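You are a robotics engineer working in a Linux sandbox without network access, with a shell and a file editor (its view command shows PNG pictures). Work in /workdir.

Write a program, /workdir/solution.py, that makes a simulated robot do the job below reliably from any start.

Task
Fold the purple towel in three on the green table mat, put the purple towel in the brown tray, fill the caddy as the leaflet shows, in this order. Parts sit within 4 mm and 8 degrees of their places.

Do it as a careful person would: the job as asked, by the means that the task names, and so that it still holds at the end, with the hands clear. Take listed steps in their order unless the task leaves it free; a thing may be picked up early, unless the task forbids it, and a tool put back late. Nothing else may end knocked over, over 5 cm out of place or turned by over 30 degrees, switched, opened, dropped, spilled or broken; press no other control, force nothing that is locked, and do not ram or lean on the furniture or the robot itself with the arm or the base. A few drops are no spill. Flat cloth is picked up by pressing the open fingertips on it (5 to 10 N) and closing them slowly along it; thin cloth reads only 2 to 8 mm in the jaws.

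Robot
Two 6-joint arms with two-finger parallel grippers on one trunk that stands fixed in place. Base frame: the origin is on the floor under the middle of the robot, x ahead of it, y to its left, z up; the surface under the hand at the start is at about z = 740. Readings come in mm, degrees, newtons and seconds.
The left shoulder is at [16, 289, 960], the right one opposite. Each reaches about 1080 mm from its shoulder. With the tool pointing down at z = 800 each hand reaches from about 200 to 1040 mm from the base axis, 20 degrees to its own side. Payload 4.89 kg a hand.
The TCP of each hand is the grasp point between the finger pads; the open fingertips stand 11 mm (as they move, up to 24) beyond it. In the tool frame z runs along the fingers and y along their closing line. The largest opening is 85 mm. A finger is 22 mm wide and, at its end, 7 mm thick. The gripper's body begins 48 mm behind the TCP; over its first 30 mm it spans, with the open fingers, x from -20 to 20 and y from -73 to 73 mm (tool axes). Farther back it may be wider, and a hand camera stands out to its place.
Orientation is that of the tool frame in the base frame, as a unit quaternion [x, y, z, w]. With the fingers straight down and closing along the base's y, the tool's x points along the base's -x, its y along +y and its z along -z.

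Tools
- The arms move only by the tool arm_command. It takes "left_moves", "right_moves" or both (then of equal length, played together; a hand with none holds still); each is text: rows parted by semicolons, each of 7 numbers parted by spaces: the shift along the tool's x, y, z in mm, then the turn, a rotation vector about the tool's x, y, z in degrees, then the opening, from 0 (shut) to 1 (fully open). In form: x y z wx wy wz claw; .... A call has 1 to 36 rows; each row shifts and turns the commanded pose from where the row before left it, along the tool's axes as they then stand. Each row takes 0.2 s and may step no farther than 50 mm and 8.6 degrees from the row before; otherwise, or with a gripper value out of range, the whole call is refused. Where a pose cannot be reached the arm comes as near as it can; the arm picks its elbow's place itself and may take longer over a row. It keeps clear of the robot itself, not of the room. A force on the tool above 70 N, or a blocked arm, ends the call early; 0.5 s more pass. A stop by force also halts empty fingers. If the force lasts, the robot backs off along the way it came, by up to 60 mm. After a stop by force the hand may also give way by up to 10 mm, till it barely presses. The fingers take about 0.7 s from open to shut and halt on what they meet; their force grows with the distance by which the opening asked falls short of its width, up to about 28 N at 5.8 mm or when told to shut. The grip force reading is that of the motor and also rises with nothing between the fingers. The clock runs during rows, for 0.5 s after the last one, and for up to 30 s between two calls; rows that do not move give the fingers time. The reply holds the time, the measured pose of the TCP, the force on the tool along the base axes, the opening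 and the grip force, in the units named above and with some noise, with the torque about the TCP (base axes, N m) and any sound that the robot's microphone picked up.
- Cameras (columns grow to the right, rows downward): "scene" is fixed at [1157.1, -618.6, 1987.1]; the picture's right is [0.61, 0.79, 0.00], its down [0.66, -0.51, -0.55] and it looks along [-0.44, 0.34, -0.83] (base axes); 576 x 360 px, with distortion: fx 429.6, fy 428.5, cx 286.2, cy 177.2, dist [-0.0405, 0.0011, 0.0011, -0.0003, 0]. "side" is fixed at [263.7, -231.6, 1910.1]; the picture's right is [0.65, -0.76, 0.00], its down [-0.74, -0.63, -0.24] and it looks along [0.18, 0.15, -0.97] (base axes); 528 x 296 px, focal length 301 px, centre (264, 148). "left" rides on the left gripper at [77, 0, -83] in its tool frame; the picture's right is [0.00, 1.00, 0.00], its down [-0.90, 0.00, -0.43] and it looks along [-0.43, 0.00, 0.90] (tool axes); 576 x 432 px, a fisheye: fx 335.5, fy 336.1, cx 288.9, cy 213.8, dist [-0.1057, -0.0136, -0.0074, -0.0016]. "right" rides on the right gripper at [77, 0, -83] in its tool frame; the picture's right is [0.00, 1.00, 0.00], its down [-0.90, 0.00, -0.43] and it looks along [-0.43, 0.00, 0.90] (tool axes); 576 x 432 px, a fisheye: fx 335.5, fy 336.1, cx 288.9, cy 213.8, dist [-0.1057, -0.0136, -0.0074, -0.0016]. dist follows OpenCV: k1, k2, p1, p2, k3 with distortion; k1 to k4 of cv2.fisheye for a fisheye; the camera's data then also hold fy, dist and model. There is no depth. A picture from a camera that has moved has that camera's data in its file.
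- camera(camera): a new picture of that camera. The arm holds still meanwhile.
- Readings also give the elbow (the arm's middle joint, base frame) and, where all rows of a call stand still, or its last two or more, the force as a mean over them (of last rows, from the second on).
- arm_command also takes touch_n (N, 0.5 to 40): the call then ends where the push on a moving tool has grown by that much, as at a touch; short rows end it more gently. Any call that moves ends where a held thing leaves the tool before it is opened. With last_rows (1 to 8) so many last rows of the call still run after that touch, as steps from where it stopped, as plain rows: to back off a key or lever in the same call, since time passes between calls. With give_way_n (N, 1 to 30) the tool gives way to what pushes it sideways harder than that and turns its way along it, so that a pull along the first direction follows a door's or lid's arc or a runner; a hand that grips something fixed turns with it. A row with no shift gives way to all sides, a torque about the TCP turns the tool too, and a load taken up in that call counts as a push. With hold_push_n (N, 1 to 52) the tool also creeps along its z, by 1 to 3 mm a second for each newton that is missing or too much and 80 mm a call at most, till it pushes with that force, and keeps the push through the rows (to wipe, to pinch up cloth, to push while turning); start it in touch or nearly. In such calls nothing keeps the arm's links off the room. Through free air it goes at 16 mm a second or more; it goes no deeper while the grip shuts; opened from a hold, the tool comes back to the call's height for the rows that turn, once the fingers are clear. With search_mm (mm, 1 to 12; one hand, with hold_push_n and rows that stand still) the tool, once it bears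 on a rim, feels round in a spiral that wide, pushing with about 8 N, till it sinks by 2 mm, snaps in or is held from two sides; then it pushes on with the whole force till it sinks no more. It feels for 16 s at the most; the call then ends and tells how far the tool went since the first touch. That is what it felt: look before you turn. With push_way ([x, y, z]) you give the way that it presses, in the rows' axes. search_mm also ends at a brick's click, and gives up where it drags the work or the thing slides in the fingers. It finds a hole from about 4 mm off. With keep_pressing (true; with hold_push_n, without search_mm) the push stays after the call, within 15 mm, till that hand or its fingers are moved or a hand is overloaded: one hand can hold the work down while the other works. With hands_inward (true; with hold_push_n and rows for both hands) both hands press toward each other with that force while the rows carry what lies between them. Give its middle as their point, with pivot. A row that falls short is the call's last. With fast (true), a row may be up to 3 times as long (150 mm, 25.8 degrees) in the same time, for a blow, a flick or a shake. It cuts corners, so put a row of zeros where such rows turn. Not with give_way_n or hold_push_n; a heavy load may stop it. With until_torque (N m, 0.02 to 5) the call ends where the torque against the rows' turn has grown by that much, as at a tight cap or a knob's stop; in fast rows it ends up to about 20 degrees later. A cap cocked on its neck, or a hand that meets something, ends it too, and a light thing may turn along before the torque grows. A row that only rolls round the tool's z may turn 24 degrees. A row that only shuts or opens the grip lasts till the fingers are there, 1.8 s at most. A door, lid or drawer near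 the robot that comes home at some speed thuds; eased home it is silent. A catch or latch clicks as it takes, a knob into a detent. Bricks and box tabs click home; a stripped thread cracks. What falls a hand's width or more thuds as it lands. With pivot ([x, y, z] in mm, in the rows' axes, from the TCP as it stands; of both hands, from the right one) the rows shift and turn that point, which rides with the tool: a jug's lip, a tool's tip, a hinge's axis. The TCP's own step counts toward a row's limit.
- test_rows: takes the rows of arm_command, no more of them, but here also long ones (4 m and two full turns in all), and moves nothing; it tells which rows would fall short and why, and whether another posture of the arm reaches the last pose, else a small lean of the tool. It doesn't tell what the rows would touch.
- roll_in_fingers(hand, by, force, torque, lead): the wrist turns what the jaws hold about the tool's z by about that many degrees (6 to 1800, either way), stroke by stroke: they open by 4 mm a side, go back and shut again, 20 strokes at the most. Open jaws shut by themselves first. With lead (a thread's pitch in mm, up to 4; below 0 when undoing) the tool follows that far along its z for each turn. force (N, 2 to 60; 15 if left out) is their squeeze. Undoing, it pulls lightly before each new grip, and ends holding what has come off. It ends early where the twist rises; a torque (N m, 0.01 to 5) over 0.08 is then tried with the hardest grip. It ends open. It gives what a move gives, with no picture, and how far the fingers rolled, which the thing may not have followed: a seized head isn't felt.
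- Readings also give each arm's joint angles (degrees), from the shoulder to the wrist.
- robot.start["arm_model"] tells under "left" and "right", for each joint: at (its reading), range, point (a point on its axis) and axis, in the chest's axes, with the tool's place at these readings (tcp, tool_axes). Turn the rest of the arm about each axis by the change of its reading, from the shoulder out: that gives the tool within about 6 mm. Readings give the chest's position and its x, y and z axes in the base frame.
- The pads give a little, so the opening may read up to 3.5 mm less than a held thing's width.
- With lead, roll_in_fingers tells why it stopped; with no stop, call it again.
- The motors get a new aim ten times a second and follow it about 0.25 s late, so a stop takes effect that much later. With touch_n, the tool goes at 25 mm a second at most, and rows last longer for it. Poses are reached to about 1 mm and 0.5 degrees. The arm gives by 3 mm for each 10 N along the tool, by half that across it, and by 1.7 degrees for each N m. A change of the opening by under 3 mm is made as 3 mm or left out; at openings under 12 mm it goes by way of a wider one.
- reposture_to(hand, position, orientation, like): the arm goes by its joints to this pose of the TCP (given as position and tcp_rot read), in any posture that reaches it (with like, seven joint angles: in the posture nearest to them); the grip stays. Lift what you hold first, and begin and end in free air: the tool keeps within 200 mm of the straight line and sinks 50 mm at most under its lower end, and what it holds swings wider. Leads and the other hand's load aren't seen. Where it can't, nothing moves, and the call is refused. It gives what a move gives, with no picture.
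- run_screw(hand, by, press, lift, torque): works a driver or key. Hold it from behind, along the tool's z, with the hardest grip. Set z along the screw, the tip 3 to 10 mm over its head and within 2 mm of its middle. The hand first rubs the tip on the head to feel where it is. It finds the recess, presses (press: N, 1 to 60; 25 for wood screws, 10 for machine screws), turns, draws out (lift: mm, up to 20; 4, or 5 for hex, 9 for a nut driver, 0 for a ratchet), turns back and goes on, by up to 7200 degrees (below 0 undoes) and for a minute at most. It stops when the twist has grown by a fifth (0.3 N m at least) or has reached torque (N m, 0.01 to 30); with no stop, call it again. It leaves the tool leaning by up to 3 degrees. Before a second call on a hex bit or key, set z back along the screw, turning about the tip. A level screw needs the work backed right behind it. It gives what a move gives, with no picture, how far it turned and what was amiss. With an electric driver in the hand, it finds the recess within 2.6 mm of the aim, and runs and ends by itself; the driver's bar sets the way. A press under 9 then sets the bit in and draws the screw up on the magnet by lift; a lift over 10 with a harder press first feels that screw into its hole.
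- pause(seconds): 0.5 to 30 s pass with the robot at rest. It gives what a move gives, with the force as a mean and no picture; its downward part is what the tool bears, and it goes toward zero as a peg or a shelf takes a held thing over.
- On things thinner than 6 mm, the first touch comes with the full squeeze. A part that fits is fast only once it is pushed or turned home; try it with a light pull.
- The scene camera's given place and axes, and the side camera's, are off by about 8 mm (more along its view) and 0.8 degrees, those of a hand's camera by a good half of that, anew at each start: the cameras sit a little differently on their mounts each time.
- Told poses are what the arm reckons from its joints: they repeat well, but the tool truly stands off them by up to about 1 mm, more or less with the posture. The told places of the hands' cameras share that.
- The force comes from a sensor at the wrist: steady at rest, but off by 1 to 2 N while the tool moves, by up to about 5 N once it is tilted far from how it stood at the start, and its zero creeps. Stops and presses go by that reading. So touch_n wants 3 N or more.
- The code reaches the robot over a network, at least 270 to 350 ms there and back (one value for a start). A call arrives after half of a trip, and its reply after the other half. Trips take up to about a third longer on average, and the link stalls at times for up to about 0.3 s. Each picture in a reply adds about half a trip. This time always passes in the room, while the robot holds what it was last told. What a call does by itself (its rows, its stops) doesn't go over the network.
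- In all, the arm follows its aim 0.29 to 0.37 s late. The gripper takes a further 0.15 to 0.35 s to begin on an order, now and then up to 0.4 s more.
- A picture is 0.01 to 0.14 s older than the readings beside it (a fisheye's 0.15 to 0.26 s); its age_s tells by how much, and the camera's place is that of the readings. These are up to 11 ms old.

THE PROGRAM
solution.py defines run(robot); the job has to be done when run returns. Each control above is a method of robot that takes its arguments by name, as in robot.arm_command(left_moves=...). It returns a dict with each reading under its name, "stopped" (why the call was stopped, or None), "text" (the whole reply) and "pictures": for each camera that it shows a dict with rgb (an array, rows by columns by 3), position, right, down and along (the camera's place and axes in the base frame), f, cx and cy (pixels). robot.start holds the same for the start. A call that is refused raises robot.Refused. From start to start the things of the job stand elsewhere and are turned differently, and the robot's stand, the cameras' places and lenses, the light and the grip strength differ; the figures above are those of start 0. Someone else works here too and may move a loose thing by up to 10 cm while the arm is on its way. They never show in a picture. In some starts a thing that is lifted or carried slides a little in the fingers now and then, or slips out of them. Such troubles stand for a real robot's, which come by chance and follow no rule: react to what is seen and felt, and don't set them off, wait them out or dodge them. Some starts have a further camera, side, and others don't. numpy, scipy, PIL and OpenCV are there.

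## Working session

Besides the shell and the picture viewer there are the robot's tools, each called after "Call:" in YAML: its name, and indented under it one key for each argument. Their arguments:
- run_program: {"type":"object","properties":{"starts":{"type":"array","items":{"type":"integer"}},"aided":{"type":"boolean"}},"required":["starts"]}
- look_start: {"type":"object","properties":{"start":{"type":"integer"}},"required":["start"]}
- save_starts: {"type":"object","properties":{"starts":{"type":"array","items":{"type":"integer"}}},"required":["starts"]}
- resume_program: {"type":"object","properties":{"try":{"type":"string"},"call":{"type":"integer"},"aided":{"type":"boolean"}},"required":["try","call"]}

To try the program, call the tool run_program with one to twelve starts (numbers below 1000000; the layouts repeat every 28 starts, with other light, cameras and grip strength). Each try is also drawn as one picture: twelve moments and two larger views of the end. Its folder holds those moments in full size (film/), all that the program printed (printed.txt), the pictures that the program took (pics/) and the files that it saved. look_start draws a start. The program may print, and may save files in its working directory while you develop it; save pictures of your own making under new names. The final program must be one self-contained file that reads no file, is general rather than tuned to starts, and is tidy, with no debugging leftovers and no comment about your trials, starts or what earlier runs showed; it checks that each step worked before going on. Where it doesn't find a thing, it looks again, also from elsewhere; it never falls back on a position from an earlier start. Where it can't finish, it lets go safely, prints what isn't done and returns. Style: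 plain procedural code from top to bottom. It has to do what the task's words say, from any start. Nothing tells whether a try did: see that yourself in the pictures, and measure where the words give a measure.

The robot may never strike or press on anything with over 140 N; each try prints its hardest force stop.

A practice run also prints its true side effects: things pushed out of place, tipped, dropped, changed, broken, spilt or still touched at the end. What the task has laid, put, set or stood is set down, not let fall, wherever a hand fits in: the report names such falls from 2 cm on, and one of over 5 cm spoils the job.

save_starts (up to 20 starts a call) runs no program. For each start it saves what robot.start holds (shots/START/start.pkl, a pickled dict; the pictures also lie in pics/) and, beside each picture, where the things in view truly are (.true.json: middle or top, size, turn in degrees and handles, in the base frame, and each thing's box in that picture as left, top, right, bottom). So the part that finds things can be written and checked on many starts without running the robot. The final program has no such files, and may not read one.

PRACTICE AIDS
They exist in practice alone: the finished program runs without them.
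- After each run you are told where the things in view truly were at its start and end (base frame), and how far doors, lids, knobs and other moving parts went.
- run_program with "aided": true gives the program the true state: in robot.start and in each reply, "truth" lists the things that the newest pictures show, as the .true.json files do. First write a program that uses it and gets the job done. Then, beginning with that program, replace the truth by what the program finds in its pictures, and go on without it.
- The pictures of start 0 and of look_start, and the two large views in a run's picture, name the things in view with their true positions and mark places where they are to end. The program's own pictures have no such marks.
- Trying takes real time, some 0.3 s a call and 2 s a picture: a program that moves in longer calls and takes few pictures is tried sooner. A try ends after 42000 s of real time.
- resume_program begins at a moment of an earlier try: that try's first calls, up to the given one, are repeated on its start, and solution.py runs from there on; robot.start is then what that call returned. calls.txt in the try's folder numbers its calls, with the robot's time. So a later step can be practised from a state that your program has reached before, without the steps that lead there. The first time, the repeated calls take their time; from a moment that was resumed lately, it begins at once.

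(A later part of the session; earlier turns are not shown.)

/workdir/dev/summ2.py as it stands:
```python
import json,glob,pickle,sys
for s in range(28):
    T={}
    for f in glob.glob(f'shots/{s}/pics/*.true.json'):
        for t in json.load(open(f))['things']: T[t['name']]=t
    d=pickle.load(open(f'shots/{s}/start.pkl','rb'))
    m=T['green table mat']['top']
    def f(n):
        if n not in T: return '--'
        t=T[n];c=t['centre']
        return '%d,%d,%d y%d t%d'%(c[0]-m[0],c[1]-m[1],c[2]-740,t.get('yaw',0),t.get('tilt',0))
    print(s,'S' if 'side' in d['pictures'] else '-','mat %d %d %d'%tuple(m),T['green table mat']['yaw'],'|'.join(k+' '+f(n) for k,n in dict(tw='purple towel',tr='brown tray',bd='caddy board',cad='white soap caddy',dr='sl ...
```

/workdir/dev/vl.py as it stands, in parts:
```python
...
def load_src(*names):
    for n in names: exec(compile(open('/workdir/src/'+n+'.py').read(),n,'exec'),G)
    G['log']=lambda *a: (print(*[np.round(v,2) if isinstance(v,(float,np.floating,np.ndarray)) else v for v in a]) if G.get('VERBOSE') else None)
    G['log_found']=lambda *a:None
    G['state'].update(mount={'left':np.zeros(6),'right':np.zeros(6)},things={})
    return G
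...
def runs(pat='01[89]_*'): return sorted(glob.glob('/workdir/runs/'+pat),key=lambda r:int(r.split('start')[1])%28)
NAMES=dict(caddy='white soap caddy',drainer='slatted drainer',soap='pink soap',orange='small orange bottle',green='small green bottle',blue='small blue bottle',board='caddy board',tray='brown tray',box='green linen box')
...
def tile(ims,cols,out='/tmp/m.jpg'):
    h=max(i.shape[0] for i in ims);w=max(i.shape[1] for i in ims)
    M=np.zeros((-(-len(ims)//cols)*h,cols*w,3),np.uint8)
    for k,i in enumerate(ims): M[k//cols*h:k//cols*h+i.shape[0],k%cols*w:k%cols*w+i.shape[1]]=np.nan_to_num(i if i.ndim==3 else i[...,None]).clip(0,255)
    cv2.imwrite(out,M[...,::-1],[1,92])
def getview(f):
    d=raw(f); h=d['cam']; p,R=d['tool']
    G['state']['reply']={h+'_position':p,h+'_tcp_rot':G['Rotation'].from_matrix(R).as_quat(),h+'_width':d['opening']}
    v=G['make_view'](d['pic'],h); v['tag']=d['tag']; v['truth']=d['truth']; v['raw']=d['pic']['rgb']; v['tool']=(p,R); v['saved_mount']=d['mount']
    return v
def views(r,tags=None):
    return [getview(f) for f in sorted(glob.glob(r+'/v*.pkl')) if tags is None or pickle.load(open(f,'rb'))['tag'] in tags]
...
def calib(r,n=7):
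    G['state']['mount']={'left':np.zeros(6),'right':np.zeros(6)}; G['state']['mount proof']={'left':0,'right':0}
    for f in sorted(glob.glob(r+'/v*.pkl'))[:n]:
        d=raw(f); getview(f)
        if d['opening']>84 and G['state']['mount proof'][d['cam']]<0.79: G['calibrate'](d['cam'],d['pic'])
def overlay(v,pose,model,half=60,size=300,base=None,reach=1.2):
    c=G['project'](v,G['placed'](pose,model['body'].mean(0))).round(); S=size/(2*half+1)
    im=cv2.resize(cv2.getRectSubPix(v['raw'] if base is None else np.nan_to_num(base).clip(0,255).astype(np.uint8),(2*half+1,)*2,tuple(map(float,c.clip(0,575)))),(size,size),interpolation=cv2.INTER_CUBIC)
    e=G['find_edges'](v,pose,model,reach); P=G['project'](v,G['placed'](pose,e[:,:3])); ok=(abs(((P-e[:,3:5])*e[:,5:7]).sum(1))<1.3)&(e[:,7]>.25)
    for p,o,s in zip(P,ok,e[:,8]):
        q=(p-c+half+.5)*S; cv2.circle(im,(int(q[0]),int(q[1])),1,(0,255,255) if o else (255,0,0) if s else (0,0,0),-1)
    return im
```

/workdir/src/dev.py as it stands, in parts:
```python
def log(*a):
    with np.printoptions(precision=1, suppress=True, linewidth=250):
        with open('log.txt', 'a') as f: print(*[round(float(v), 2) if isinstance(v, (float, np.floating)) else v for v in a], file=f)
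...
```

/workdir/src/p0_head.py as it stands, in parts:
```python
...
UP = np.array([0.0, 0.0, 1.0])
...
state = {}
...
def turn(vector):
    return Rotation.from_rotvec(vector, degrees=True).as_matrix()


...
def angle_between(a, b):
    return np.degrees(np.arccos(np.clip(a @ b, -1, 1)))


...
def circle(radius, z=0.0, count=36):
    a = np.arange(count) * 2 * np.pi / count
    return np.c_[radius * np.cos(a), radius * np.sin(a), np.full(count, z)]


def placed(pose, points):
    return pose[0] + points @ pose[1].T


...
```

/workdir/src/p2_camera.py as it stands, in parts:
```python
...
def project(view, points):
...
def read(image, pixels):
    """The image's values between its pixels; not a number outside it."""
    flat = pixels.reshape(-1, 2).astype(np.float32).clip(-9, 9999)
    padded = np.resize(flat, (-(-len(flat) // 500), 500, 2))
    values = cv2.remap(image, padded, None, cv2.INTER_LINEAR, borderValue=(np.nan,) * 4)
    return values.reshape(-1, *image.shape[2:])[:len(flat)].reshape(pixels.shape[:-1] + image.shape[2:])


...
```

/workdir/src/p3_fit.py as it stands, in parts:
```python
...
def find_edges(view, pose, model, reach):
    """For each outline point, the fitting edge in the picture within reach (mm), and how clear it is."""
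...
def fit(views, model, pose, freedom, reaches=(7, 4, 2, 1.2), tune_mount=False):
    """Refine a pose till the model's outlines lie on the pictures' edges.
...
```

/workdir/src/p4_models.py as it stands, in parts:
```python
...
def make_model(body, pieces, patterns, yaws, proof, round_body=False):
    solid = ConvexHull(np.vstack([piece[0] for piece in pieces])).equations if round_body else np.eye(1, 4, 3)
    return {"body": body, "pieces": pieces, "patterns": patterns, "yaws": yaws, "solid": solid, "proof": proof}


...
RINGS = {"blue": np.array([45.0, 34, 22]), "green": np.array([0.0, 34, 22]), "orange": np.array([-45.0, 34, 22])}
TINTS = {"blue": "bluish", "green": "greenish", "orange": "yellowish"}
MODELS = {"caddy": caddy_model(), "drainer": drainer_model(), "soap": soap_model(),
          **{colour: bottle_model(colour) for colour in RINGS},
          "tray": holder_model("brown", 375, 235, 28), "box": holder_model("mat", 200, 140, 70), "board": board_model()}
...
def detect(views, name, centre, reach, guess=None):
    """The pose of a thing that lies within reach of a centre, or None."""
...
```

```bash
cd /workdir && cat dev/vl.py dev/tv1.py; grep -n -E "view|PICK|PLACE|detect" runs/020_start50/log.txt | sed -n 1,90p | cut -c1-140
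```

```text
import pickle,glob,cv2,numpy as np,os,sys,warnings
G={}
def load_src(*names):
    for n in names: exec(compile(open('/workdir/src/'+n+'.py').read(),n,'exec'),G)
    G['log']=lambda *a: (print(*[np.round(v,2) if isinstance(v,(float,np.floating,np.ndarray)) else v for v in a]) if G.get('VERBOSE') else None)
    G['log_found']=lambda *a:None
    G['state'].update(mount={'left':np.zeros(6),'right':np.zeros(6)},things={})
    return G
def raw(f):
    d=pickle.load(open(f,'rb')); p=dict(d['pic']); p['rgb']=cv2.imdecode(p.pop('png'),1)[...,::-1].copy(); d['pic']=p
    return d
def runs(pat='01[89]_*'): return sorted(glob.glob('/workdir/runs/'+pat),key=lambda r:int(r.split('start')[1])%28)
NAMES=dict(caddy='white soap caddy',drainer='slatted drainer',soap='pink soap',orange='small orange bottle',green='small green bottle',blue='small blue bottle',board='caddy board',tray='brown tray',box='green linen box')
np.set_printoptions(precision=1,suppress=True,linewidth=220)
def tile(ims,cols,out='/tmp/m.jpg'):
    h=max(i.shape[0] for i in ims);w=max(i.shape[1] for i in ims)
    M=np.zeros((-(-len(ims)//cols)*h,cols*w,3),np.uint8)
    for k,i in enumerate(ims): M[k//cols*h:k//cols*h+i.shape[0],k%cols*w:k%cols*w+i.shape[1]]=np.nan_to_num(i if i.ndim==3 else i[...,None]).clip(0,255)
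    cv2.imwrite(out,M[...,::-1],[1,92])
def getview(f):
    d=raw(f); h=d['cam']; p,R=d['tool']
    G['state']['reply']={h+'_position':p,h+'_tcp_rot':G['Rotation'].from_matrix(R).as_quat(),h+'_width':d['opening']}
    v=G['make_view'](d['pic'],h); v['tag']=d['tag']; v['truth']=d['truth']; v['raw']=d['pic']['rgb']; v['tool']=(p,R); v['saved_mount']=d['mount']
    return v
def views(r,tags=None):
    return [getview(f) for f in sorted(glob.glob(r+'/v*.pkl')) if tags is None or pickle.load(open(f,'rb'))['tag'] in tags]
PAL=dict(purple=(150,60,200),pink=(255,120,170),brown=(70,25,10),blue=(0,60,255),green=(0,220,0),orange=(255,120,0),wood=(130,120,50),mat=(50,100,60),white=(150,150,150),grey=(60,60,80))
def classimg(v): return sum(v[k][...,None]*np.array(c) for k,c in PAL.items())
def calib(r,n=7):
    G['state']['mount']={'left':np.zeros(6),'right':np.zeros(6)}; G['state']['mount proof']={'left':0,'right':0}
    for f in sorted(glob.glob(r+'/v*.pkl'))[:n]:
        d=raw(f); getview(f)
        if d['opening']>84 and G['state']['mount proof'][d['cam']]<0.79: G['calibrate'](d['cam'],d['pic'])
def overlay(v,pose,model,half=60,size=300,base=None,reach=1.2):
    c=G['project'](v,G['placed'](pose,model['body'].mean(0))).round(); S=size/(2*half+1)
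    im=cv2.resize(cv2.getRectSubPix(v['raw'] if base is None else np.nan_to_num(base).clip(0,255).astype(np.uint8),(2*half+1,)*2,tuple(map(float,c.clip(0,575)))),(size,size),interpolation=cv2.INTER_CUBIC)
    e=G['find_edges'](v,pose,model,reach); P=G['project'](v,G['placed'](pose,e[:,:3])); ok=(abs(((P-e[:,3:5])*e[:,5:7]).sum(1))<1.3)&(e[:,7]>.25)
    for p,o,s in zip(P,ok,e[:,8]):
        q=(p-c+half+.5)*S; cv2.circle(im,(int(q[0]),int(q[1])),1,(0,255,255) if o else (255,0,0) if s else (0,0,0),-1)
    return im
import sys,time; sys.path.insert(0,'/workdir/dev')
from vl import *
globals().update(load_src('p0_head','p1_motion','p2_camera','p3_fit','p4_models'))
MID=dict(caddy=11,drainer=8,soap=9.5,orange=36,green=36,blue=36,board=4,tray=14,box=35)
def one(r):
    out=[];ims=[]
    calib(r)
    V=views(r,['survey']); T=V[-1]['truth']; m=np.array(T['green table mat']['top'])
    for n in sys.argv[2].split(','):
        W=views(r,['tray']) if n=='tray' else V
        pose=detect(W,n,m+(0,-370,0),(150,150)) if n=='tray' else detect(V,n,m+(0,380,0),(300,250)) if n!='caddy' else next((p for p in (detect([v],n,m+(0,380,0),(300,250)) for v in V) if p),None)
        if NAMES[n] not in T: out.append(n+' notruth'); continue
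        t=T[NAMES[n]]
        F=[(np.linalg.norm(placed(f[0],MID[n]*UP)-t['centre']),f[1]) for f in state['last']]
        if len(sys.argv)>3 and n==sys.argv[3] and F:
            ps=state['last'][np.argmin([f[0] for f in F])][0]; h={'tray':220,'board':170,'box':130,'caddy':80}.get(n,35)
            v=W[runs(sys.argv[1]).index(r)%len(W)]; ims+=[overlay(v,ps,MODELS[n],h),overlay(v,ps,MODELS[n],h,base=classimg(v))]
        wrong=max([q for e,q in F if e>9],default=0)
        if pose is None: out.append('%s NONE %s'%(n,np.round(sorted(F)[:1],2).tolist())); continue
        if n=='caddy': pose,q=fit(V+views(r,['caddy']),MODELS[n],pose,np.diag([10,10,6,6,6,10.]),(7,4,2,1.2),True)
        e=placed(pose,MID[n]*UP)-t['centre']; dt=angle_between(pose[1][:,2],UP)-t['tilt']
        bad=np.hypot(*e[:2])>2.5+3*(n in('tray','box')) or abs(e[2])>4.5 or abs(dt)>6
        out.append('%s%s %.1f %+.1f t%+.0f q%.0f/%.0f'%('***'*int(bad),n[:3],np.hypot(*e[:2]),e[2],dt,100*max(q for e,q in F),100*wrong))
    return r.split('start')[1].rjust(4)+' '+'|'.join(out),ims
from multiprocessing import Pool
cv2.setNumThreads(1)
I=[]
with Pool(2) as P:
    for s,i in P.imap(one,runs(sys.argv[1])): print(s); I+=i
if I: tile(I[:18],6)
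4:   view 1 left 
6:   view 2 left 
8:   view 3 left 
9:   detect caddy [(0.85, 1.0), (0.34, 0.71)]
12:   view 4 left 
14:   view 5 left 
17:   detect drainer [(0.93, 1.0), (0.81, 0.87), (0.82, 0.86), (0.64, 0.82)]
19:   detect soap [(0.88, 1.0), (0.86, 0.73)]
21:   detect green [(0.79, 1.0), (0.24, 1.0), (0.16, 0.71), (0.22, 0.7), (0.24, 0.68)]
23:   detect blue [(0.75, 1.0), (0.35, 1.0), (0.19, 0.68), (0.39, 0.67), (0.39, 0.66)]
25:   detect orange [(0.93, 1.0), (0.29, 1.0), (0.32, 0.95), (0.34, 0.93), (0.15, 0.87)]
27:   detect board [(0.82, 1.0), (0.81, 0.89), (0.82, 0.77)]
30:   view 6 left 
31:   detect box [(0.57, 1.0), (0.59, 1.0), (0.55, 1.0), (0.53, 1.0)]
33:PICK drainer left 18.48 [ 0.  -0.2 -1. ] -55.94 (52, 74)
35:   view 7 left 
37:   view 8 left 
38:   detect drainer [(0.89, 1.0), (0.89, 1.0), (0.54, 0.95), (0.62, 0.93), (0.89, 0.95)]
46:PICK drainer left 27.13 [ 0.  -0.2 -1. ] 124.13 (52, 74)
48:   view 9 left 
50:   view 10 left 
51:   detect drainer [(0.89, 1.0), (0.65, 0.94), (0.66, 0.89), (0.78, 0.85), (0.14, 0.95)]
53:PICK drainer left 26.43 [ 0. -0. -1.] 115.34 (52, 74)
55:   view 11 left 
57:   view 12 left 
58:   detect drainer [(0.88, 1.0), (0.65, 0.95), (0.68, 0.95), (0.75, 0.91), (0.88, 0.95)]
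64:PLACE drainer True [606.  233.9 755.9] [-0. -0. -1.] 90.29
66:   view 13 left 
78:   view 14 left 
80:   view 15 left 
81:   detect caddy [(0.88, 1.0), (0.3, 0.67), (0.24, 0.66), (0.33, 0.64), (0.89, 0.95)]
83:   detect drainer [(0.94, 1.0), (0.77, 0.99), (0.64, 0.96), (0.75, 0.94), (0.94, 0.95)]
86:PICK soap left 14.8 [-0.  0. -1.] -69.94 (36, 58)
88:   view 16 left 
90:   view 17 left 
91:   detect soap [(0.92, 1.0), (0.91, 0.76), (0.92, 0.95)]
97:PLACE soap True [606.3 233.8 771.6] [-0. -0. -1.] -89.77
99:   view 18 left 
111:   view 19 left 
113:   view 20 left 
114:   detect caddy [(0.89, 1.0), (0.28, 0.66), (0.34, 0.63), (0.24, 0.62), (0.89, 0.95)]
116:   detect soap [(1.0, 1.0), (1.0, 0.97), (0.99, 0.73), (0.17, 0.64), (0.99, 0.95)]
119:PICK green left 8.23 [-0. -0. -1.] -14.68 (26, 48)
121:   view 21 left 
123:   view 22 left 
124:   detect green [(0.81, 1.0), (0.1, 1.0), (0.2, 0.99), (0.22, 0.99), (0.24, 0.98), (0.81, 0.95)]
130:PLACE green True [665.7 234.  752.1] [-0. -0. -1.] -14.81
132:   view 23 left 
144:   view 24 left 
146:   view 25 left 
147:   detect caddy [(0.85, 1.0), (0.49, 0.74), (0.37, 0.62), (0.84, 0.95)]
149:   detect green [(0.58, 1.0), (0.31, 0.71), (0.28, 1.0), (0.28, 0.84), (0.25, 0.65), (0.25, 0.64), (0.61, 0.95)]
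152:PICK blue left 8.33 [ 0. -0. -1.] -13.4 (26, 48)
154:   view 26 left 
156:   view 27 left 
157:   detect blue [(0.66, 1.0), (0.35, 1.0), (0.2, 0.95), (0.14, 0.94), (0.13, 0.92), (0.69, 0.95)]
163:PLACE blue True [665.8 189.1 752.5] [-0.  0. -1.] -74.95
165:   view 28 left 
177:   view 29 left 
179:   view 30 left 
180:   detect caddy [(0.79, 1.0), (0.41, 0.71), (0.31, 0.67), (0.42, 0.62), (0.79, 0.95)]
182:   detect blue [(0.58, 1.0), (0.28, 1.0), (0.29, 0.69), (0.58, 0.95)]
185:PICK blue left 12.21 [-0.1 -0.1 -1. ] -75.16 (26, 48)
187:   view 31 left 
189:   view 32 left 
190:   detect blue [(0.58, 1.0), (0.31, 0.62), (0.24, 1.0), (0.25, 0.81), (0.2, 0.77), (0.3, 0.76), (0.57, 0.95)]
196:PLACE blue True [666.  188.8 752.7] [-0. -0. -1.] -75.04
198:   view 33 left 
212:   view 34 left 
214:   view 35 left 
215:   detect caddy [(0.8, 1.0), (0.61, 0.7), (0.28, 0.6), (0.8, 0.95)]
217:   detect blue [(0.54, 1.0), (0.31, 1.0), (0.24, 0.62), (0.55, 0.95)]
219:PICK blue left 10.87 [-0. -0. -1.] -58.39 (26, 48)
221:   view 36 left 
223:   view 37 left 
224:   detect blue [(0.49, 1.0), (0.54, 0.76), (0.29, 0.66), (0.22, 1.0), (0.21, 0.97), (0.23, 0.96), (0.27, 0.93), (0.51, 0.95)]
227:   view 38 left 
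229:   view 39 left 
230:   detect blue [(0.6, 1.0), (0.23, 1.0), (0.23, 0.87), (0.26, 0.86), (0.36, 0.83)]
233:   view 40 left 
235:   view 41 left 
236:   detect caddy [(0.8, 1.0), (0.47, 0.69), (0.31, 0.61), (0.44, 0.61), (0.79, 0.95)]
238:   detect blue [(0.6, 1.0), (0.34, 0.62), (0.24, 0.62), (0.27, 1.0), (0.27, 0.71), (0.31, 0.6), (0.63, 0.95)]
241:PICK blue left 11.21 [-0.1 -0.  -1. ] -62.57 (26, 48)
243:   view 42 left 
245:   view 43 left 
246:   detect blue [(0.56, 1.0), (0.56, 0.66), (0.27, 1.0), (0.2, 1.0), (0.25, 0.97), (0.33, 0.92), (0.57, 0.95)]
252:PLACE blue True [665.8 187.2 752.7] [-0. -0. -1.] -74.79
254:   view 44 left 
268:   view 45 left 
```

```bash
cd /workdir && cat > dev/tb.py <<'EOF'
import sys; sys.path.insert(0,'/workdir/dev')
from vl import *
globals().update(load_src('p0_head','p1_motion','p2_camera','p3_fit','p4_models'))
r='runs/020_start50'; ims=[]
for k,n in ((21,'green'),(22,'green'),(23,'green'),(24,'green'),(25,'green'),(29,'blue'),(30,'blue'),(26,'blue')):
    v=getview(r+'/v%03d.pkl'%k); state['mount']['left']=v['saved_mount']
    t=v['truth'][NAMES[n]]; pose=(np.array(t['centre'])-36*UP,np.eye(3))
    ims.append(overlay(v,pose,MODELS[n],75 if k!=23 else 150,450))
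tile(ims,4)
EOF
python3 dev/tb.py; sed -n 33,46p runs/020_start50/log.txt
```

```text
PICK drainer left 18.48 [ 0.  -0.2 -1. ] -55.94 (52, 74)
   t=33.5 l [474.4 242.1 874.7] e [-0.1  0.3 -0.3] F [0.4 0.6 0.4] w 85.1   
   view 7 left 
   t=36.4 l [429.2 310.6 875. ] e [-0.2  0.1  0. ] F [-0.6  0.6  0.5] w 85.1   
   view 8 left 
   detect drainer [(0.89, 1.0), (0.89, 1.0), (0.54, 0.95), (0.62, 0.93), (0.89, 0.95)]
   found drainer [420.8 325.6 755.8] tilt 10.36 yaw 124.13 ERR [-0.2 -0.4 -0.2] dtilt 0.36 dyaw 0.13
   t=39.6 l [420.2 347.  875. ] e [-0.2 -0.3  0. ] F [ 0.2 -0.3  0. ] w 74.3   
   t=42.0 l [419.8 331.7 790.7] e [-0.9 -0.2  0.3] F [-0.6 -0.2  0.9] w 74.3   
   t=44.3 l [420.5 329.4 776.5] e [-0.2  0.  -0.2] F [-0.4  0.   0.5] w 74.3 {'touch_n': 5}  
   t=47.7 l [422.5 330.5 780.4] e [1.8 1.1 3.7] F [2.1 2.4 9.4] w 44.5   
GRASP FAILED 0.0 44.5
   t=52.2 l [420.  347.2 875.2] e [-0.4 -0.1  0.2] F [-0.9  0.1 -0.5] w 74.3   
PICK drainer left 27.13 [ 0.  -0.2 -1. ] 124.13 (52, 74)
```

View /tmp/m.jpg

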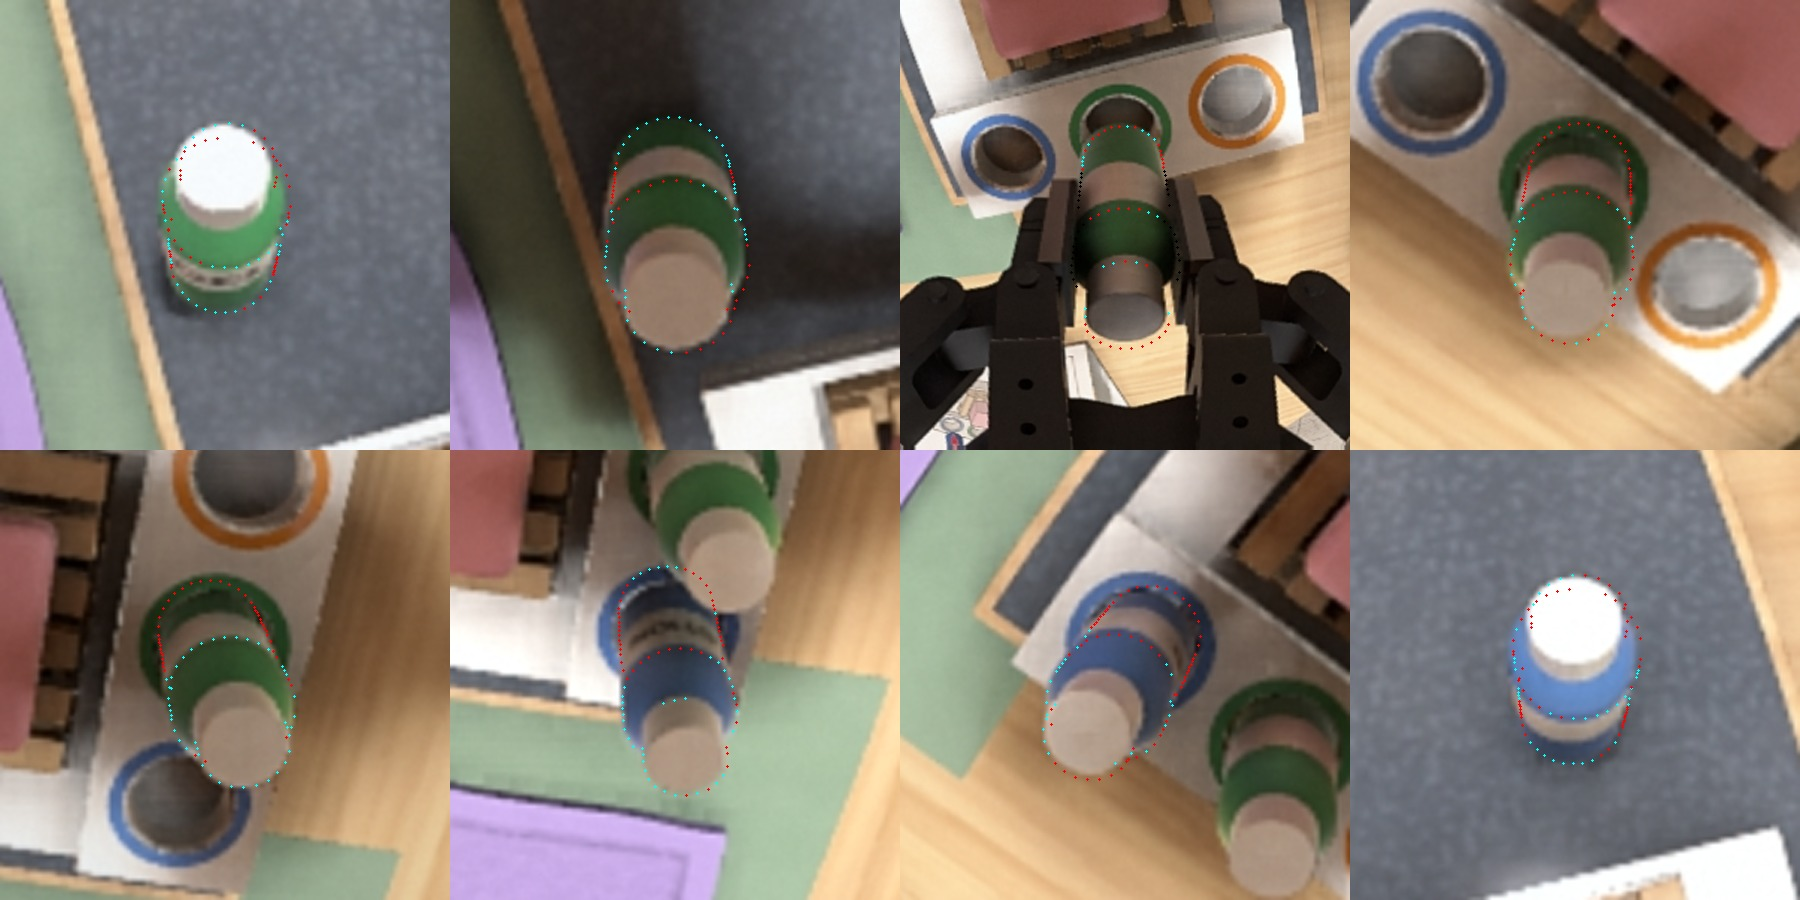

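```bash
cd /workdir && cat > dev/tb2.py <<'EOF'
import sys; sys.path.insert(0,'/workdir/dev')
from vl import *
globals().update(load_src('p0_head','p1_motion','p2_camera','p3_fit','p4_models'))
cv2.setNumThreads(1)
def tube(*rims): return np.vstack([circle(*rim) for rim in rims])
def model(c,q):
    pieces=[(tube((q['rf'],0),(q['r'],1),(q['r'],q['lb'])),TINTS[c],.16),(tube((q['r'],q['lt']),(q['r'],q['sh']),(q['rn'],q['zn'])),TINTS[c],.16),(tube((q['rc'],q['zc']),(q['rc'],q['top'])),'level',0)]
    return make_model(MODELS[c]['body'],pieces,[],[],.5,True)
cases=[]
def slim(v): return {k:x for k,x in v.items() if not isinstance(x,np.ndarray) or x.ndim<2 or k in('rgb','level','bluish','greenish','yellowish')}
for r in ('runs/020_start50','runs/020_start38'):
    L=open(r+'/log.txt').read().split('\n')
    for i,l in enumerate(L):
        if l.startswith('PICK') and l.split()[1] in RINGS:
            n=l.split()[1]; ks=[int(x.split()[1]) for x in L[i:i+6] if x.strip().startswith('view')]
            V=[getview(r+'/v%03d.pkl'%k) for k in ks]; t=V[-1]['truth'][NAMES[n]]
            if abs(t['centre'][2]-793)<3: continue
            state['mount']['left']=V[0]['saved_mount']
            pose=detect(V,n,np.array(t['centre']),(30,30))
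            cases.append((n,[slim(v) for v in V],pose,t,V[0]['saved_mount']))
for r in runs():
    calib(r); V=views(r,['survey','caddy']); T=V[-1]['truth']; c=T[NAMES['caddy']]
    fit(V,MODELS['caddy'],(np.array(c['centre'])-11*UP,turn(c['yaw']*UP)),np.eye(6)*8,tune_mount=True)
    for n in RINGS:
        V=views(r,[n])
        if len(V)<2: continue
        t=V[-1]['truth'][NAMES[n]]; pose=detect(V,n,np.array(t['centre']),(30,30))
        if pose: cases.append((n,[slim(v) for v in V],pose,t,state['mount']['left'].copy()))
    if len(cases)>30: break
print(len(cases),[c[3]['tilt'] for c in cases])
q=dict(rf=12,r=13,lb=26,lt=46,sh=55,rn=9,zn=61,rc=9,zc=61,top=72)
def ev(q,show=False):
    s=0;E=[]
    for n,V,pose,t,m in cases:
        state['mount']['left']=m; M=model(n,q)
        p,sh=fit(V,M,pose,np.diag([6,6,5,6,6,8.]),(2.5,1.2))
        tot=0;cnt=0
        for v in V:
            e=find_edges(v,p,M,1.2); miss=((project(v,placed(p,e[:,:3]))-e[:,3:5])*e[:,5:7]).sum(1)
            tot+=(e[:,7]*np.exp(-miss**2/2/.8**2)).sum(); cnt+=e[:,8].sum()
        s+=tot/cnt; E.append([*(placed(p,36*UP)-t['centre']),angle_between(p[1][:,2],UP)-t['tilt'],sh,t['tilt']])
    E=np.array(E)
    if show:
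        with np.printoptions(precision=2): print('stand',E[E[:,5]<30].mean(0),E[E[:,5]<30].std(0),'lie',E[E[:,5]>30].mean(0))
    return s/len(cases)
from multiprocessing import Pool
best=ev(q,True); print(best)
with Pool(2) as P:
  for it,st in enumerate((1,1,.5)):
    for k in q:
        d=st*(.4 if k[0]=='r' else 1)
        C=[dict(q,**{k:q[k]+d*j}) for j in (-1,1)]
        S=P.map(ev,C)
        if max(S)>best: best=max(S); q=C[int(np.argmax(S))]
    print(best,q,flush=True)
ev(q,True)
EOF
time python3 dev/tb2.py
```

```text
8 [0, 0, 0, 0, 90, 0, 90, 0]
stand [-0.33 -0.35 -1.47  0.36  0.76  0.  ] [0.28 0.62 0.36 0.2  0.09 0.  ] lie [-0.47  0.02  1.93 -3.77  0.78 90.  ]
0.4729619144269827
0.5014999252665676 {'rf': 12, 'r': 13, 'lb': 27, 'lt': 45, 'sh': 54, 'rn': 8.6, 'zn': 60, 'rc': 9, 'zc': 61, 'top': 72}
0.5140013248042364 {'rf': 11.6, 'r': 13, 'lb': 26, 'lt': 44, 'sh': 54, 'rn': 9.0, 'zn': 60, 'rc': 9, 'zc': 60, 'top': 72}
0.5175273572349826 {'rf': 11.6, 'r': 13, 'lb': 26, 'lt': 44.5, 'sh': 54, 'rn': 9.2, 'zn': 59.5, 'rc': 9, 'zc': 60, 'top': 71.5}
stand [-0.4  -0.32 -0.81  0.33  0.78  0.  ] [0.27 0.61 0.23 0.16 0.1  0.  ] lie [-0.39  0.02  0.04 -0.81  0.91 90.  ]
real	0m36.781s
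user	0m42.340s
sys	0m0.484s
```

```bash
cd /workdir && cat dev/e4.py; echo ------; cat dev/e5.py; echo ------; cat dev/build.py dev/last.sh dev/mont.py; python3 dev/summ2.py | head -40
```

```text
Z=np.array([0,0,1.])
def pinch2(P,op):
    go(**{h:[(P[h]+900*Z,down(0),op/85),(P[h]+790*Z,),(P[h]+770*Z,None,None,2)] for h in P})
    go(**{h:[(None,None,op/85,5),(None,None,0,8),(None,None,0,2)] for h in P},hold_push_n=7)
    print(S['r']['left_width'],S['r']['right_width'])
def release(W,sg):
    go(**{h:[(None,None,0.3,3),(None,None,0.3,2),(np.array(W[h][-1][0])+(0,sg*20,8),None,None,2),(np.array(W[h][-1][0])+(0,sg*20,130),down(0))] for h in W},step=30)
def fold(a,b,sg,ytarget,op=34,inset=20,tilt=30):
    P={'left':np.array([a[0]+22,a[1]+sg*inset,0]),'right':np.array([b[0]-22,b[1]+sg*inset,0])}
    pinch2(P,op)
    A=np.radians(np.arange(12,181,12))
    W={}
    for h in P:
        ye=ytarget-sg*inset; L=(ye-P[h][1])/2
        W[h]=[((P[h][0],P[h][1]+L*(1-np.cos(t)),768+14*t/np.pi+0.8*abs(L)*np.sin(t)),rx(-sg*tilt*t/np.pi)@down(0)) for t in A]
    go(**W,step=30)
    release(W,sg)
def look(c):
    go(left=[((c[0]-50,c[1]+400,1000),down(0),1)],right=[((c[0]+30,c[1]+50,1020),down(0,-20),1)])
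    cam('right'); return tw()
def run(robot):
    begin(robot)
    S['T']={t['name']:t for t in robot.start['truth']}
    t=tw(); c=np.array(t['centre']); C=t['own_corners']
    a,b=C[3],C[2]
    P={'left':np.array([a[0]+22,a[1]-20,0]),'right':np.array([b[0]-22,b[1]-20,0])}
    pinch2(P,34)
    go(**{h:[(P[h]+(0,-25,830),),(P[h]+(0,-15,968),),(P[h]+(0,-115,950),)] for h in P},step=20)
    cam('left');cam('right');C=tw()['own_corners']
    yr=(C[0][1]+C[1][1])/2
    ye=yr+162+20
    W={h:[((P[h][0],yr+302,885),rx(12)@down()),((P[h][0],ye+50,845),rx(22)@down()),((P[h][0],ye+12,805),rx(30)@down()),((P[h][0],ye,775),rx(30)@down())] for h in P}
    go(**W,step=20); release(W,-1)
    t=look(c); C=t['own_corners']
    fold(C[0],C[1],1,max(k[1] for k in t['corners'])-5)
    look(c)
------
Z=np.array([0,0,1.])
def tip(w): return 24-57.15+np.sqrt(57.15**2-(w/2-5.5)**2)
def run(robot):
    begin2(robot)
    p=np.array([280,-60,0.]); op=1
    go(left=[((450,200,1000),down(-90,35),1)],right=[(p+900*Z,down(0,0),op)])
    go(right=[(p+800*Z,),(p+768*Z,None,None,4)])
    go(right=[(None,None,op,4),(None,None,0,14),(None,None,0,2)],hold_push_n=8)
    cam('right')
    go(right=[((300,-60,850),down(0,-25)),((380,-60,980),down(0,-55)),((450,-100,1090),down(0,-60)),((450,-370,1090),down(-90,-60)),(None,None,None,8)],step=30)
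    go(right=[((450,-370,1025),),((450,-325,985),),((450,-150,835),down(-90,-20)),((450,-105,808),down(-90,-10))],step=20)
    go(left=[((450,100,870),down(-90,35))])
    cam('right');cam('left');tw()
    go(right=[((450,-60,780),down(-90,0))],step=7)
    cam('right');tw()
    go(right=[(None,None,0,3)],hold_push_n=7)
    q=pose('right')[0]; a=pose('right')[1][:,2]
    go(right=[(q-a*(tip(w)-tip(15)),None,w/85) for w in np.linspace(15,85,12)]+[(None,None,1,2)])
    cam('right');tw()
    go(right=[(q+130*Z,)])
    cam('left');tw()
------
# build.py [final | extra dev file]
import sys,glob,re
final=sys.argv[1:]==['final']
fs=sorted(glob.glob('/workdir/src/p*.py'))
if not final: fs=fs[:1]+['/workdir/src/dev.py']+fs[1:]+['/workdir/dev/%s.py'%a for a in sys.argv[1:]]
t='\n\n\n'.join(open(f).read().strip('\n') for f in fs)+'\n'
if final: t=''.join(l for l in t.splitlines(True) if '#DEV' not in l)
compile(t,'s','exec'); open('/workdir/solution.py','w').write(t); print(len(t.splitlines()),'lines')
#!/bin/bash
# montage of the pictures of the newest run: cols scale
d=$(ls -d /workdir/runs/* | tail -1); echo $d; date
python3 /workdir/dev/mont.py /tmp/m.jpg $1 $2 $(ls $d/pics/*.png | grep -v /000_)
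import sys,cv2,numpy as np
out,cols,scale=sys.argv[1],int(sys.argv[2]),float(sys.argv[3])
ims=[]
for f in sys.argv[4:]:
    im=cv2.imread(f)
    im=cv2.resize(im,None,fx=scale,fy=scale,interpolation=cv2.INTER_AREA if scale<1 else cv2.INTER_CUBIC)
    cv2.putText(im,f[-34:],(2,12),0,0.4,(0,255,255),1)
    ims.append(im)
h=max(i.shape[0] for i in ims);w=max(i.shape[1] for i in ims)
rows=(len(ims)+cols-1)//cols
M=np.zeros((rows*h,cols*w,3),np.uint8)
for k,i in enumerate(ims): M[k//cols*h:k//cols*h+i.shape[0],k%cols*w:k%cols*w+i.shape[1]]=i
cv2.imwrite(out,M)
0 S mat 505 -160 740 -90.0 tw 0,1,3 y0 t0|tr -12,-368,14 y-85 t0|bd -1,349,4 y-89 t0|cad 87,278,19 y-120 t0|dr -136,411,16 y-54 t0|so -145,208,14 y-88 t6|O -48,306,44 y104 t0|G -65,219,17 y-4 t83|B 115,401,44 y-75 t0|lf 368,151,133 y-97 t0|bx 155,530,35 y-90 t0 
1 S mat 605 -260 740 -90.0 tw 0,1,3 y0 t0|tr 7,-369,14 y-99 t0|bd -4,351,4 y-89 t0|cad 92,263,19 y-57 t0|dr -146,435,16 y110 t10|so -86,287,17 y114 t0|O -78,206,41 y-73 t1|G -25,264,44 y-53 t0|B 0,406,44 y93 t0|lf --|bx 155,530,35 y-90 t0 
2 S mat 605 -160 740 -90.0 tw 0,1,3 y0 t0|tr -3,-384,14 y-79 t0|bd -28,342,4 y-90 t0|cad 105,296,19 y154 t0|dr -161,448,14 y-74 t8|so -88,189,15 y-8 t1|O -114,258,44 y84 t0|G -19,260,44 y-100 t0|B 8,427,44 y24 t0|lf --|bx 145,532,35 y-89 t0 
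3 S mat 505 -260 740 -90.0 tw 0,1,3 y0 t0|tr -6,-363,14 y-95 t0|bd -15,345,4 y-90 t0|cad 119,280,19 y58 t0|dr -152,404,16 y-124 t0|so -147,194,14 y-165 t5|O -24,348,44 y-113 t0|G -56,188,41 y-1 t1|B -55,407,44 y-90 t0|lf 361,134,133 y-93 t0|bx 161,521,35 y-90 t0 
4 S mat 455 -110 740 -90.0 tw 0,1,3 y0 t0|tr 12,-401,14 y-85 t0|bd -21,344,4 y-88 t0|cad 101,291,19 y33 t0|dr -65,422,16 y-46 t0|so -144,222,16 y-124 t3|O -54,196,41 y-176 t2|G -48,338,44 y-164 t0|B 11,423,44 y79 t0|lf 371,74,133 y-97 t0|bx 155,530,35 y-90 t0 
5 S mat 405 -210 740 -90.0 tw 0,1,3 y0 t0|tr -9,-381,14 y-82 t0|bd 14,353,4 y-90 t0|cad 106,352,19 y-90 t0|dr -137,437,13 y175 t11|so -89,329,17 y-14 t0|O 14,243,36 y157 t0|G -67,250,36 y112 t0|B -63,432,44 y63 t0|lf 340,25,133 y-105 t0|bx 155,530,35 y-90 t0 
6 S mat 605 -210 740 -90.0 tw 0,1,3 y0 t0|tr -3,-404,14 y-103 t0|bd 33,351,4 y-91 t0|cad 110,334,19 y169 t0|dr -76,437,16 y-74 t0|so -94,319,17 y172 t0|O -9,299,44 y-74 t0|G 27,191,41 y-116 t1|B -160,260,36 y-146 t0|lf --|bx 128,534,35 y-88 t0 
7 S mat 555 -160 740 -90.0 tw 0,1,3 y0 t0|tr -10,-414,14 y-96 t0|bd -15,345,4 y-90 t0|cad 133,359,19 y37 t0|dr -160,356,16 y-4 t0|so -133,290,17 y0 t0|O -116,207,41 y-119 t1|G 53,186,41 y111 t1|B -220,427,13 y88 t90|lf --|bx 155,530,35 y-90 t0 
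8 S mat 555 -160 740 -90.0 tw -1,1,6 y0 t0|tr 10,-323,14 y-105 t0|bd 2,332,4 y-91 t0|cad 103,329,19 y-91 t0|dr -152,412,13 y-91 t11|so -104,187,9 y-134 t0|O 20,195,18 y-3 t90|G -62,291,44 y1 t0|B -51,388,44 y-136 t0|lf --|bx 133,533,35 y-89 t0 
9 S mat 505 -260 740 -90.0 tw 0,1,3 y0 t0|tr 1,-387,14 y-94 t0|bd -14,338,4 y-94 t0|cad 118,304,19 y-151 t0|dr -168,410,15 y-64 t10|so -144,251,16 y-79 t13|O -20,326,44 y16 t0|G -52,192,17 y-16 t91|B -150,316,44 y-67 t0|lf 361,111,133 y-80 t0|bx 155,530,35 y-90 t0 
10 S mat 555 -160 740 -90.0 tw 0,1,3 y0 t0|tr 24,-382,14 y-84 t0|bd -15,345,4 y-90 t0|cad 119,366,19 y-159 t0|dr -169,248,13 y-77 t11|so -21,187,15 y73 t0|O -94,275,21 y4 t90|G -12,260,44 y-172 t0|B -100,475,13 y0 t90|lf 341,116,133 y-92 t0|bx 138,536,35 y-90 t0 
11 S mat 555 -160 740 -90.0 tw 0,1,3 y0 t0|tr -4,-405,14 y-80 t0|bd -15,345,4 y-90 t0|cad 119,341,19 y127 t0|dr -175,427,13 y5 t11|so -109,290,17 y-4 t0|O -16,198,41 y-50 t2|G 3,294,44 y-10 t0|B -55,407,44 y-90 t0|lf 341,143,133 y-92 t0|bx 159,525,35 y-89 t0 
12 S mat 555 -110 740 -90.0 tw 0,1,3 y0 t0|tr 7,-360,14 y-86 t0|bd -15,345,4 y-90 t0|cad 140,324,19 y-88 t8|dr -179,399,15 y36 t8|so 4,314,17 y165 t0|O -71,192,41 y-62 t1|G 7,198,41 y-98 t2|B 13,423,44 y-35 t0|lf 367,167,133 y-75 t0|bx 155,530,35 y-90 t0 
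13 S mat 505 -210 740 -90.0 tw 0,1,3 y0 t0|tr 4,-381,14 y-78 t0|bd -30,349,4 y-88 t0|cad 130,347,19 y-2 t6|dr -153,433,16 y73 t0|so -29,271,17 y-98 t0|O -85,189,41 y119 t1|G 41,196,17 y180 t91|B -177,257,44 y87 t0|lf 371,85,133 y-94 t0|bx 155,530,35 y-90 t0 
14 S mat 405 -160 740 -90.0 tw 0,1,3 y0 t0|tr 18,-396,14 y-83 t0|bd 3,344,4 y-92 t0|cad 95,342,19 y-92 t0|dr -102,420,16 y24 t0|so -76,277,17 y-121 t0|O 26,188,41 y-104 t1|G -65,209,41 y-60 t1|B -8,407,44 y175 t0|lf 349,158,133 y-71 t0|bx 155,530,35 y-90 t0 
15 S mat 405 -160 740 -90.0 tw 0,0,3 y0 t0|tr -1,-369,14 y-82 t0|bd -15,345,4 y-90 t0|cad 77,345,19 y-90 t0|dr -156,404,16 y-72 t0|so -87,293,17 y83 t0|O 57,243,22 y-78 t74|G -47,355,44 y97 t0|B -55,407,44 y-90 t0|lf 347,115,133 y-76 t0|bx 154,531,35 y-92 t0 
16 S mat 555 -110 740 -90.0 tw 0,1,3 y0 t0|tr -15,-398,14 y-94 t0|bd -15,345,4 y-90 t0|cad 92,262,19 y-85 t0|dr -150,396,16 y102 t0|so -133,290,17 y0 t0|O -15,262,44 y-107 t0|G -142,208,41 y20 t3|B 49,373,44 y-64 t0|lf 357,167,133 y-90 t0|bx 79,534,35 y-87 t0 
17 S mat 555 -60 740 -90.0 tw 0,1,3 y0 t0|tr -3,-355,14 y-86 t0|bd -15,345,4 y-90 t0|cad 112,316,19 y-71 t0|dr -167,350,16 y-68 t0|so -100,190,15 y-31 t1|O -60,361,44 y-54 t0|G -5,214,41 y-134 t1|B -26,477,13 y-179 t90|lf --|bx 156,526,35 y-91 t0 
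18 S mat 455 -110 740 -90.0 tw 0,1,3 y0 t0|tr 2,-381,14 y-77 t0|bd -11,351,4 y-89 t0|cad 65,305,19 y-121 t0|dr -130,388,16 y-89 t0|so -134,197,15 y-82 t0|O -63,358,44 y36 t0|G -98,307,44 y-171 t0|B -67,486,13 y-179 t90|lf 350,162,133 y-87 t0|bx 155,530,35 y-90 t0 
19 S mat 605 -210 740 -90.0 tw 0,1,3 y0 t0|tr --|bd -15,345,4 y-90 t0|cad 144,308,19 y-109 t6|dr -129,430,16 y71 t0|so -59,340,17 y-27 t0|O 16,211,41 y153 t0|G -136,284,44 y39 t0|B -206,348,13 y-90 t90|lf --|bx 132,523,35 y-90 t0 
20 S mat 505 -210 740 -90.0 tw 0,1,3 y0 t0|tr 19,-405,14 y-96 t0|bd -15,345,4 y-90 t0|cad 92,246,19 y174 t3|dr -148,410,16 y3 t0|so -133,290,17 y0 t0|O -126,194,41 y141 t1|G -19,288,44 y-18 t0|B 80,400,44 y51 t0|lf 368,85,133 y-77 t0|bx 164,524,35 y-92 t0 
21 S mat 555 -160 740 -90.0 tw 0,1,3 y0 t0|tr 13,-397,14 y-76 t0|bd -15,345,4 y-90 t0|cad 140,324,19 y159 t0|dr -133,385,16 y-90 t0|so 15,188,15 y-143 t1|O -125,187,41 y-56 t2|G -89,308,44 y159 t0|B -62,373,44 y127 t0|lf --|bx 155,530,35 y-90 t0 
22 S mat 555 -110 740 -90.0 tw 0,1,3 y0 t0|tr -9,-418,14 y-95 t0|bd -15,345,4 y-90 t0|cad 77,345,19 y-90 t0|dr -134,436,16 y124 t10|so -118,230,16 y109 t3|O -31,187,41 y-38 t0|G -34,281,44 y78 t0|B -23,373,44 y-118 t0|lf 362,82,133 y-87 t0|bx 151,530,35 y-95 t0 
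23 S mat 555 -210 740 -90.0 tw -1,1,7 y0 t0|tr 5,-304,14 y-105 t0|bd -9,345,4 y-89 t0|cad 120,308,19 y34 t0|dr -177,376,13 y120 t11|so -99,191,9 y-171 t0|O -84,331,44 y65 t0|G -6,214,17 y1 t84|B -33,403,44 y-108 t0|lf 373,135,133 y-82 t0|bx 155,530,35 y-90 t0 
24 S mat 555 -110 740 -90.0 tw 0,1,3 y0 t0|tr 0,-424,14 y-90 t0|bd 32,321,4 y-90 t0|cad 120,249,19 y95 t0|dr -111,371,16 y-47 t0|so 4,260,17 y-58 t0|O -10,193,41 y148 t1|G -138,186,41 y-10 t1|B -30,447,36 y104 t0|lf --|bx 123,512,35 y-95 t0 
25 S mat 405 -160 740 -90.0 tw 0,1,3 y0 t0|tr -10,-386,14 y-90 t0|bd -15,345,4 y-90 t0|cad 124,292,19 y176 t0|dr -159,428,15 y-46 t10|so -104,316,17 y107 t0|O -134,180,41 y-100 t1|G -20,274,44 y-162 t0|B -27,402,44 y129 t0|lf 346,22,133 y-86 t0|bx 150,524,35 y-90 t0 
26 S mat 455 -260 740 -90.0 tw 0,1,3 y0 t0|tr 4,-405,14 y-104 t0|bd -15,345,4 y-90 t0|cad 102,271,19 y-86 t0|dr -99,426,16 y17 t0|so -104,202,15 y-148 t0|O 0,213,41 y-158 t0|G -130,270,44 y-95 t0|B 70,392,44 y57 t0|lf --|bx -- 
27 S mat 405 -110 740 -90.0 tw 0,1,3 y0 t0|tr -4,-367,14 y-89 t0|bd -15,345,4 y-90 t0|cad 85,301,19 y-141 t0|dr -149,390,16 y-122 t0|so -64,350,17 y100 t0|O -76,199,41 y148 t1|G -44,272,44 y-72 t0|B -55,407,44 y-90 t0|lf 356,181,133 y-72 t0|bx 142,534,35 y-88 t0 
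```

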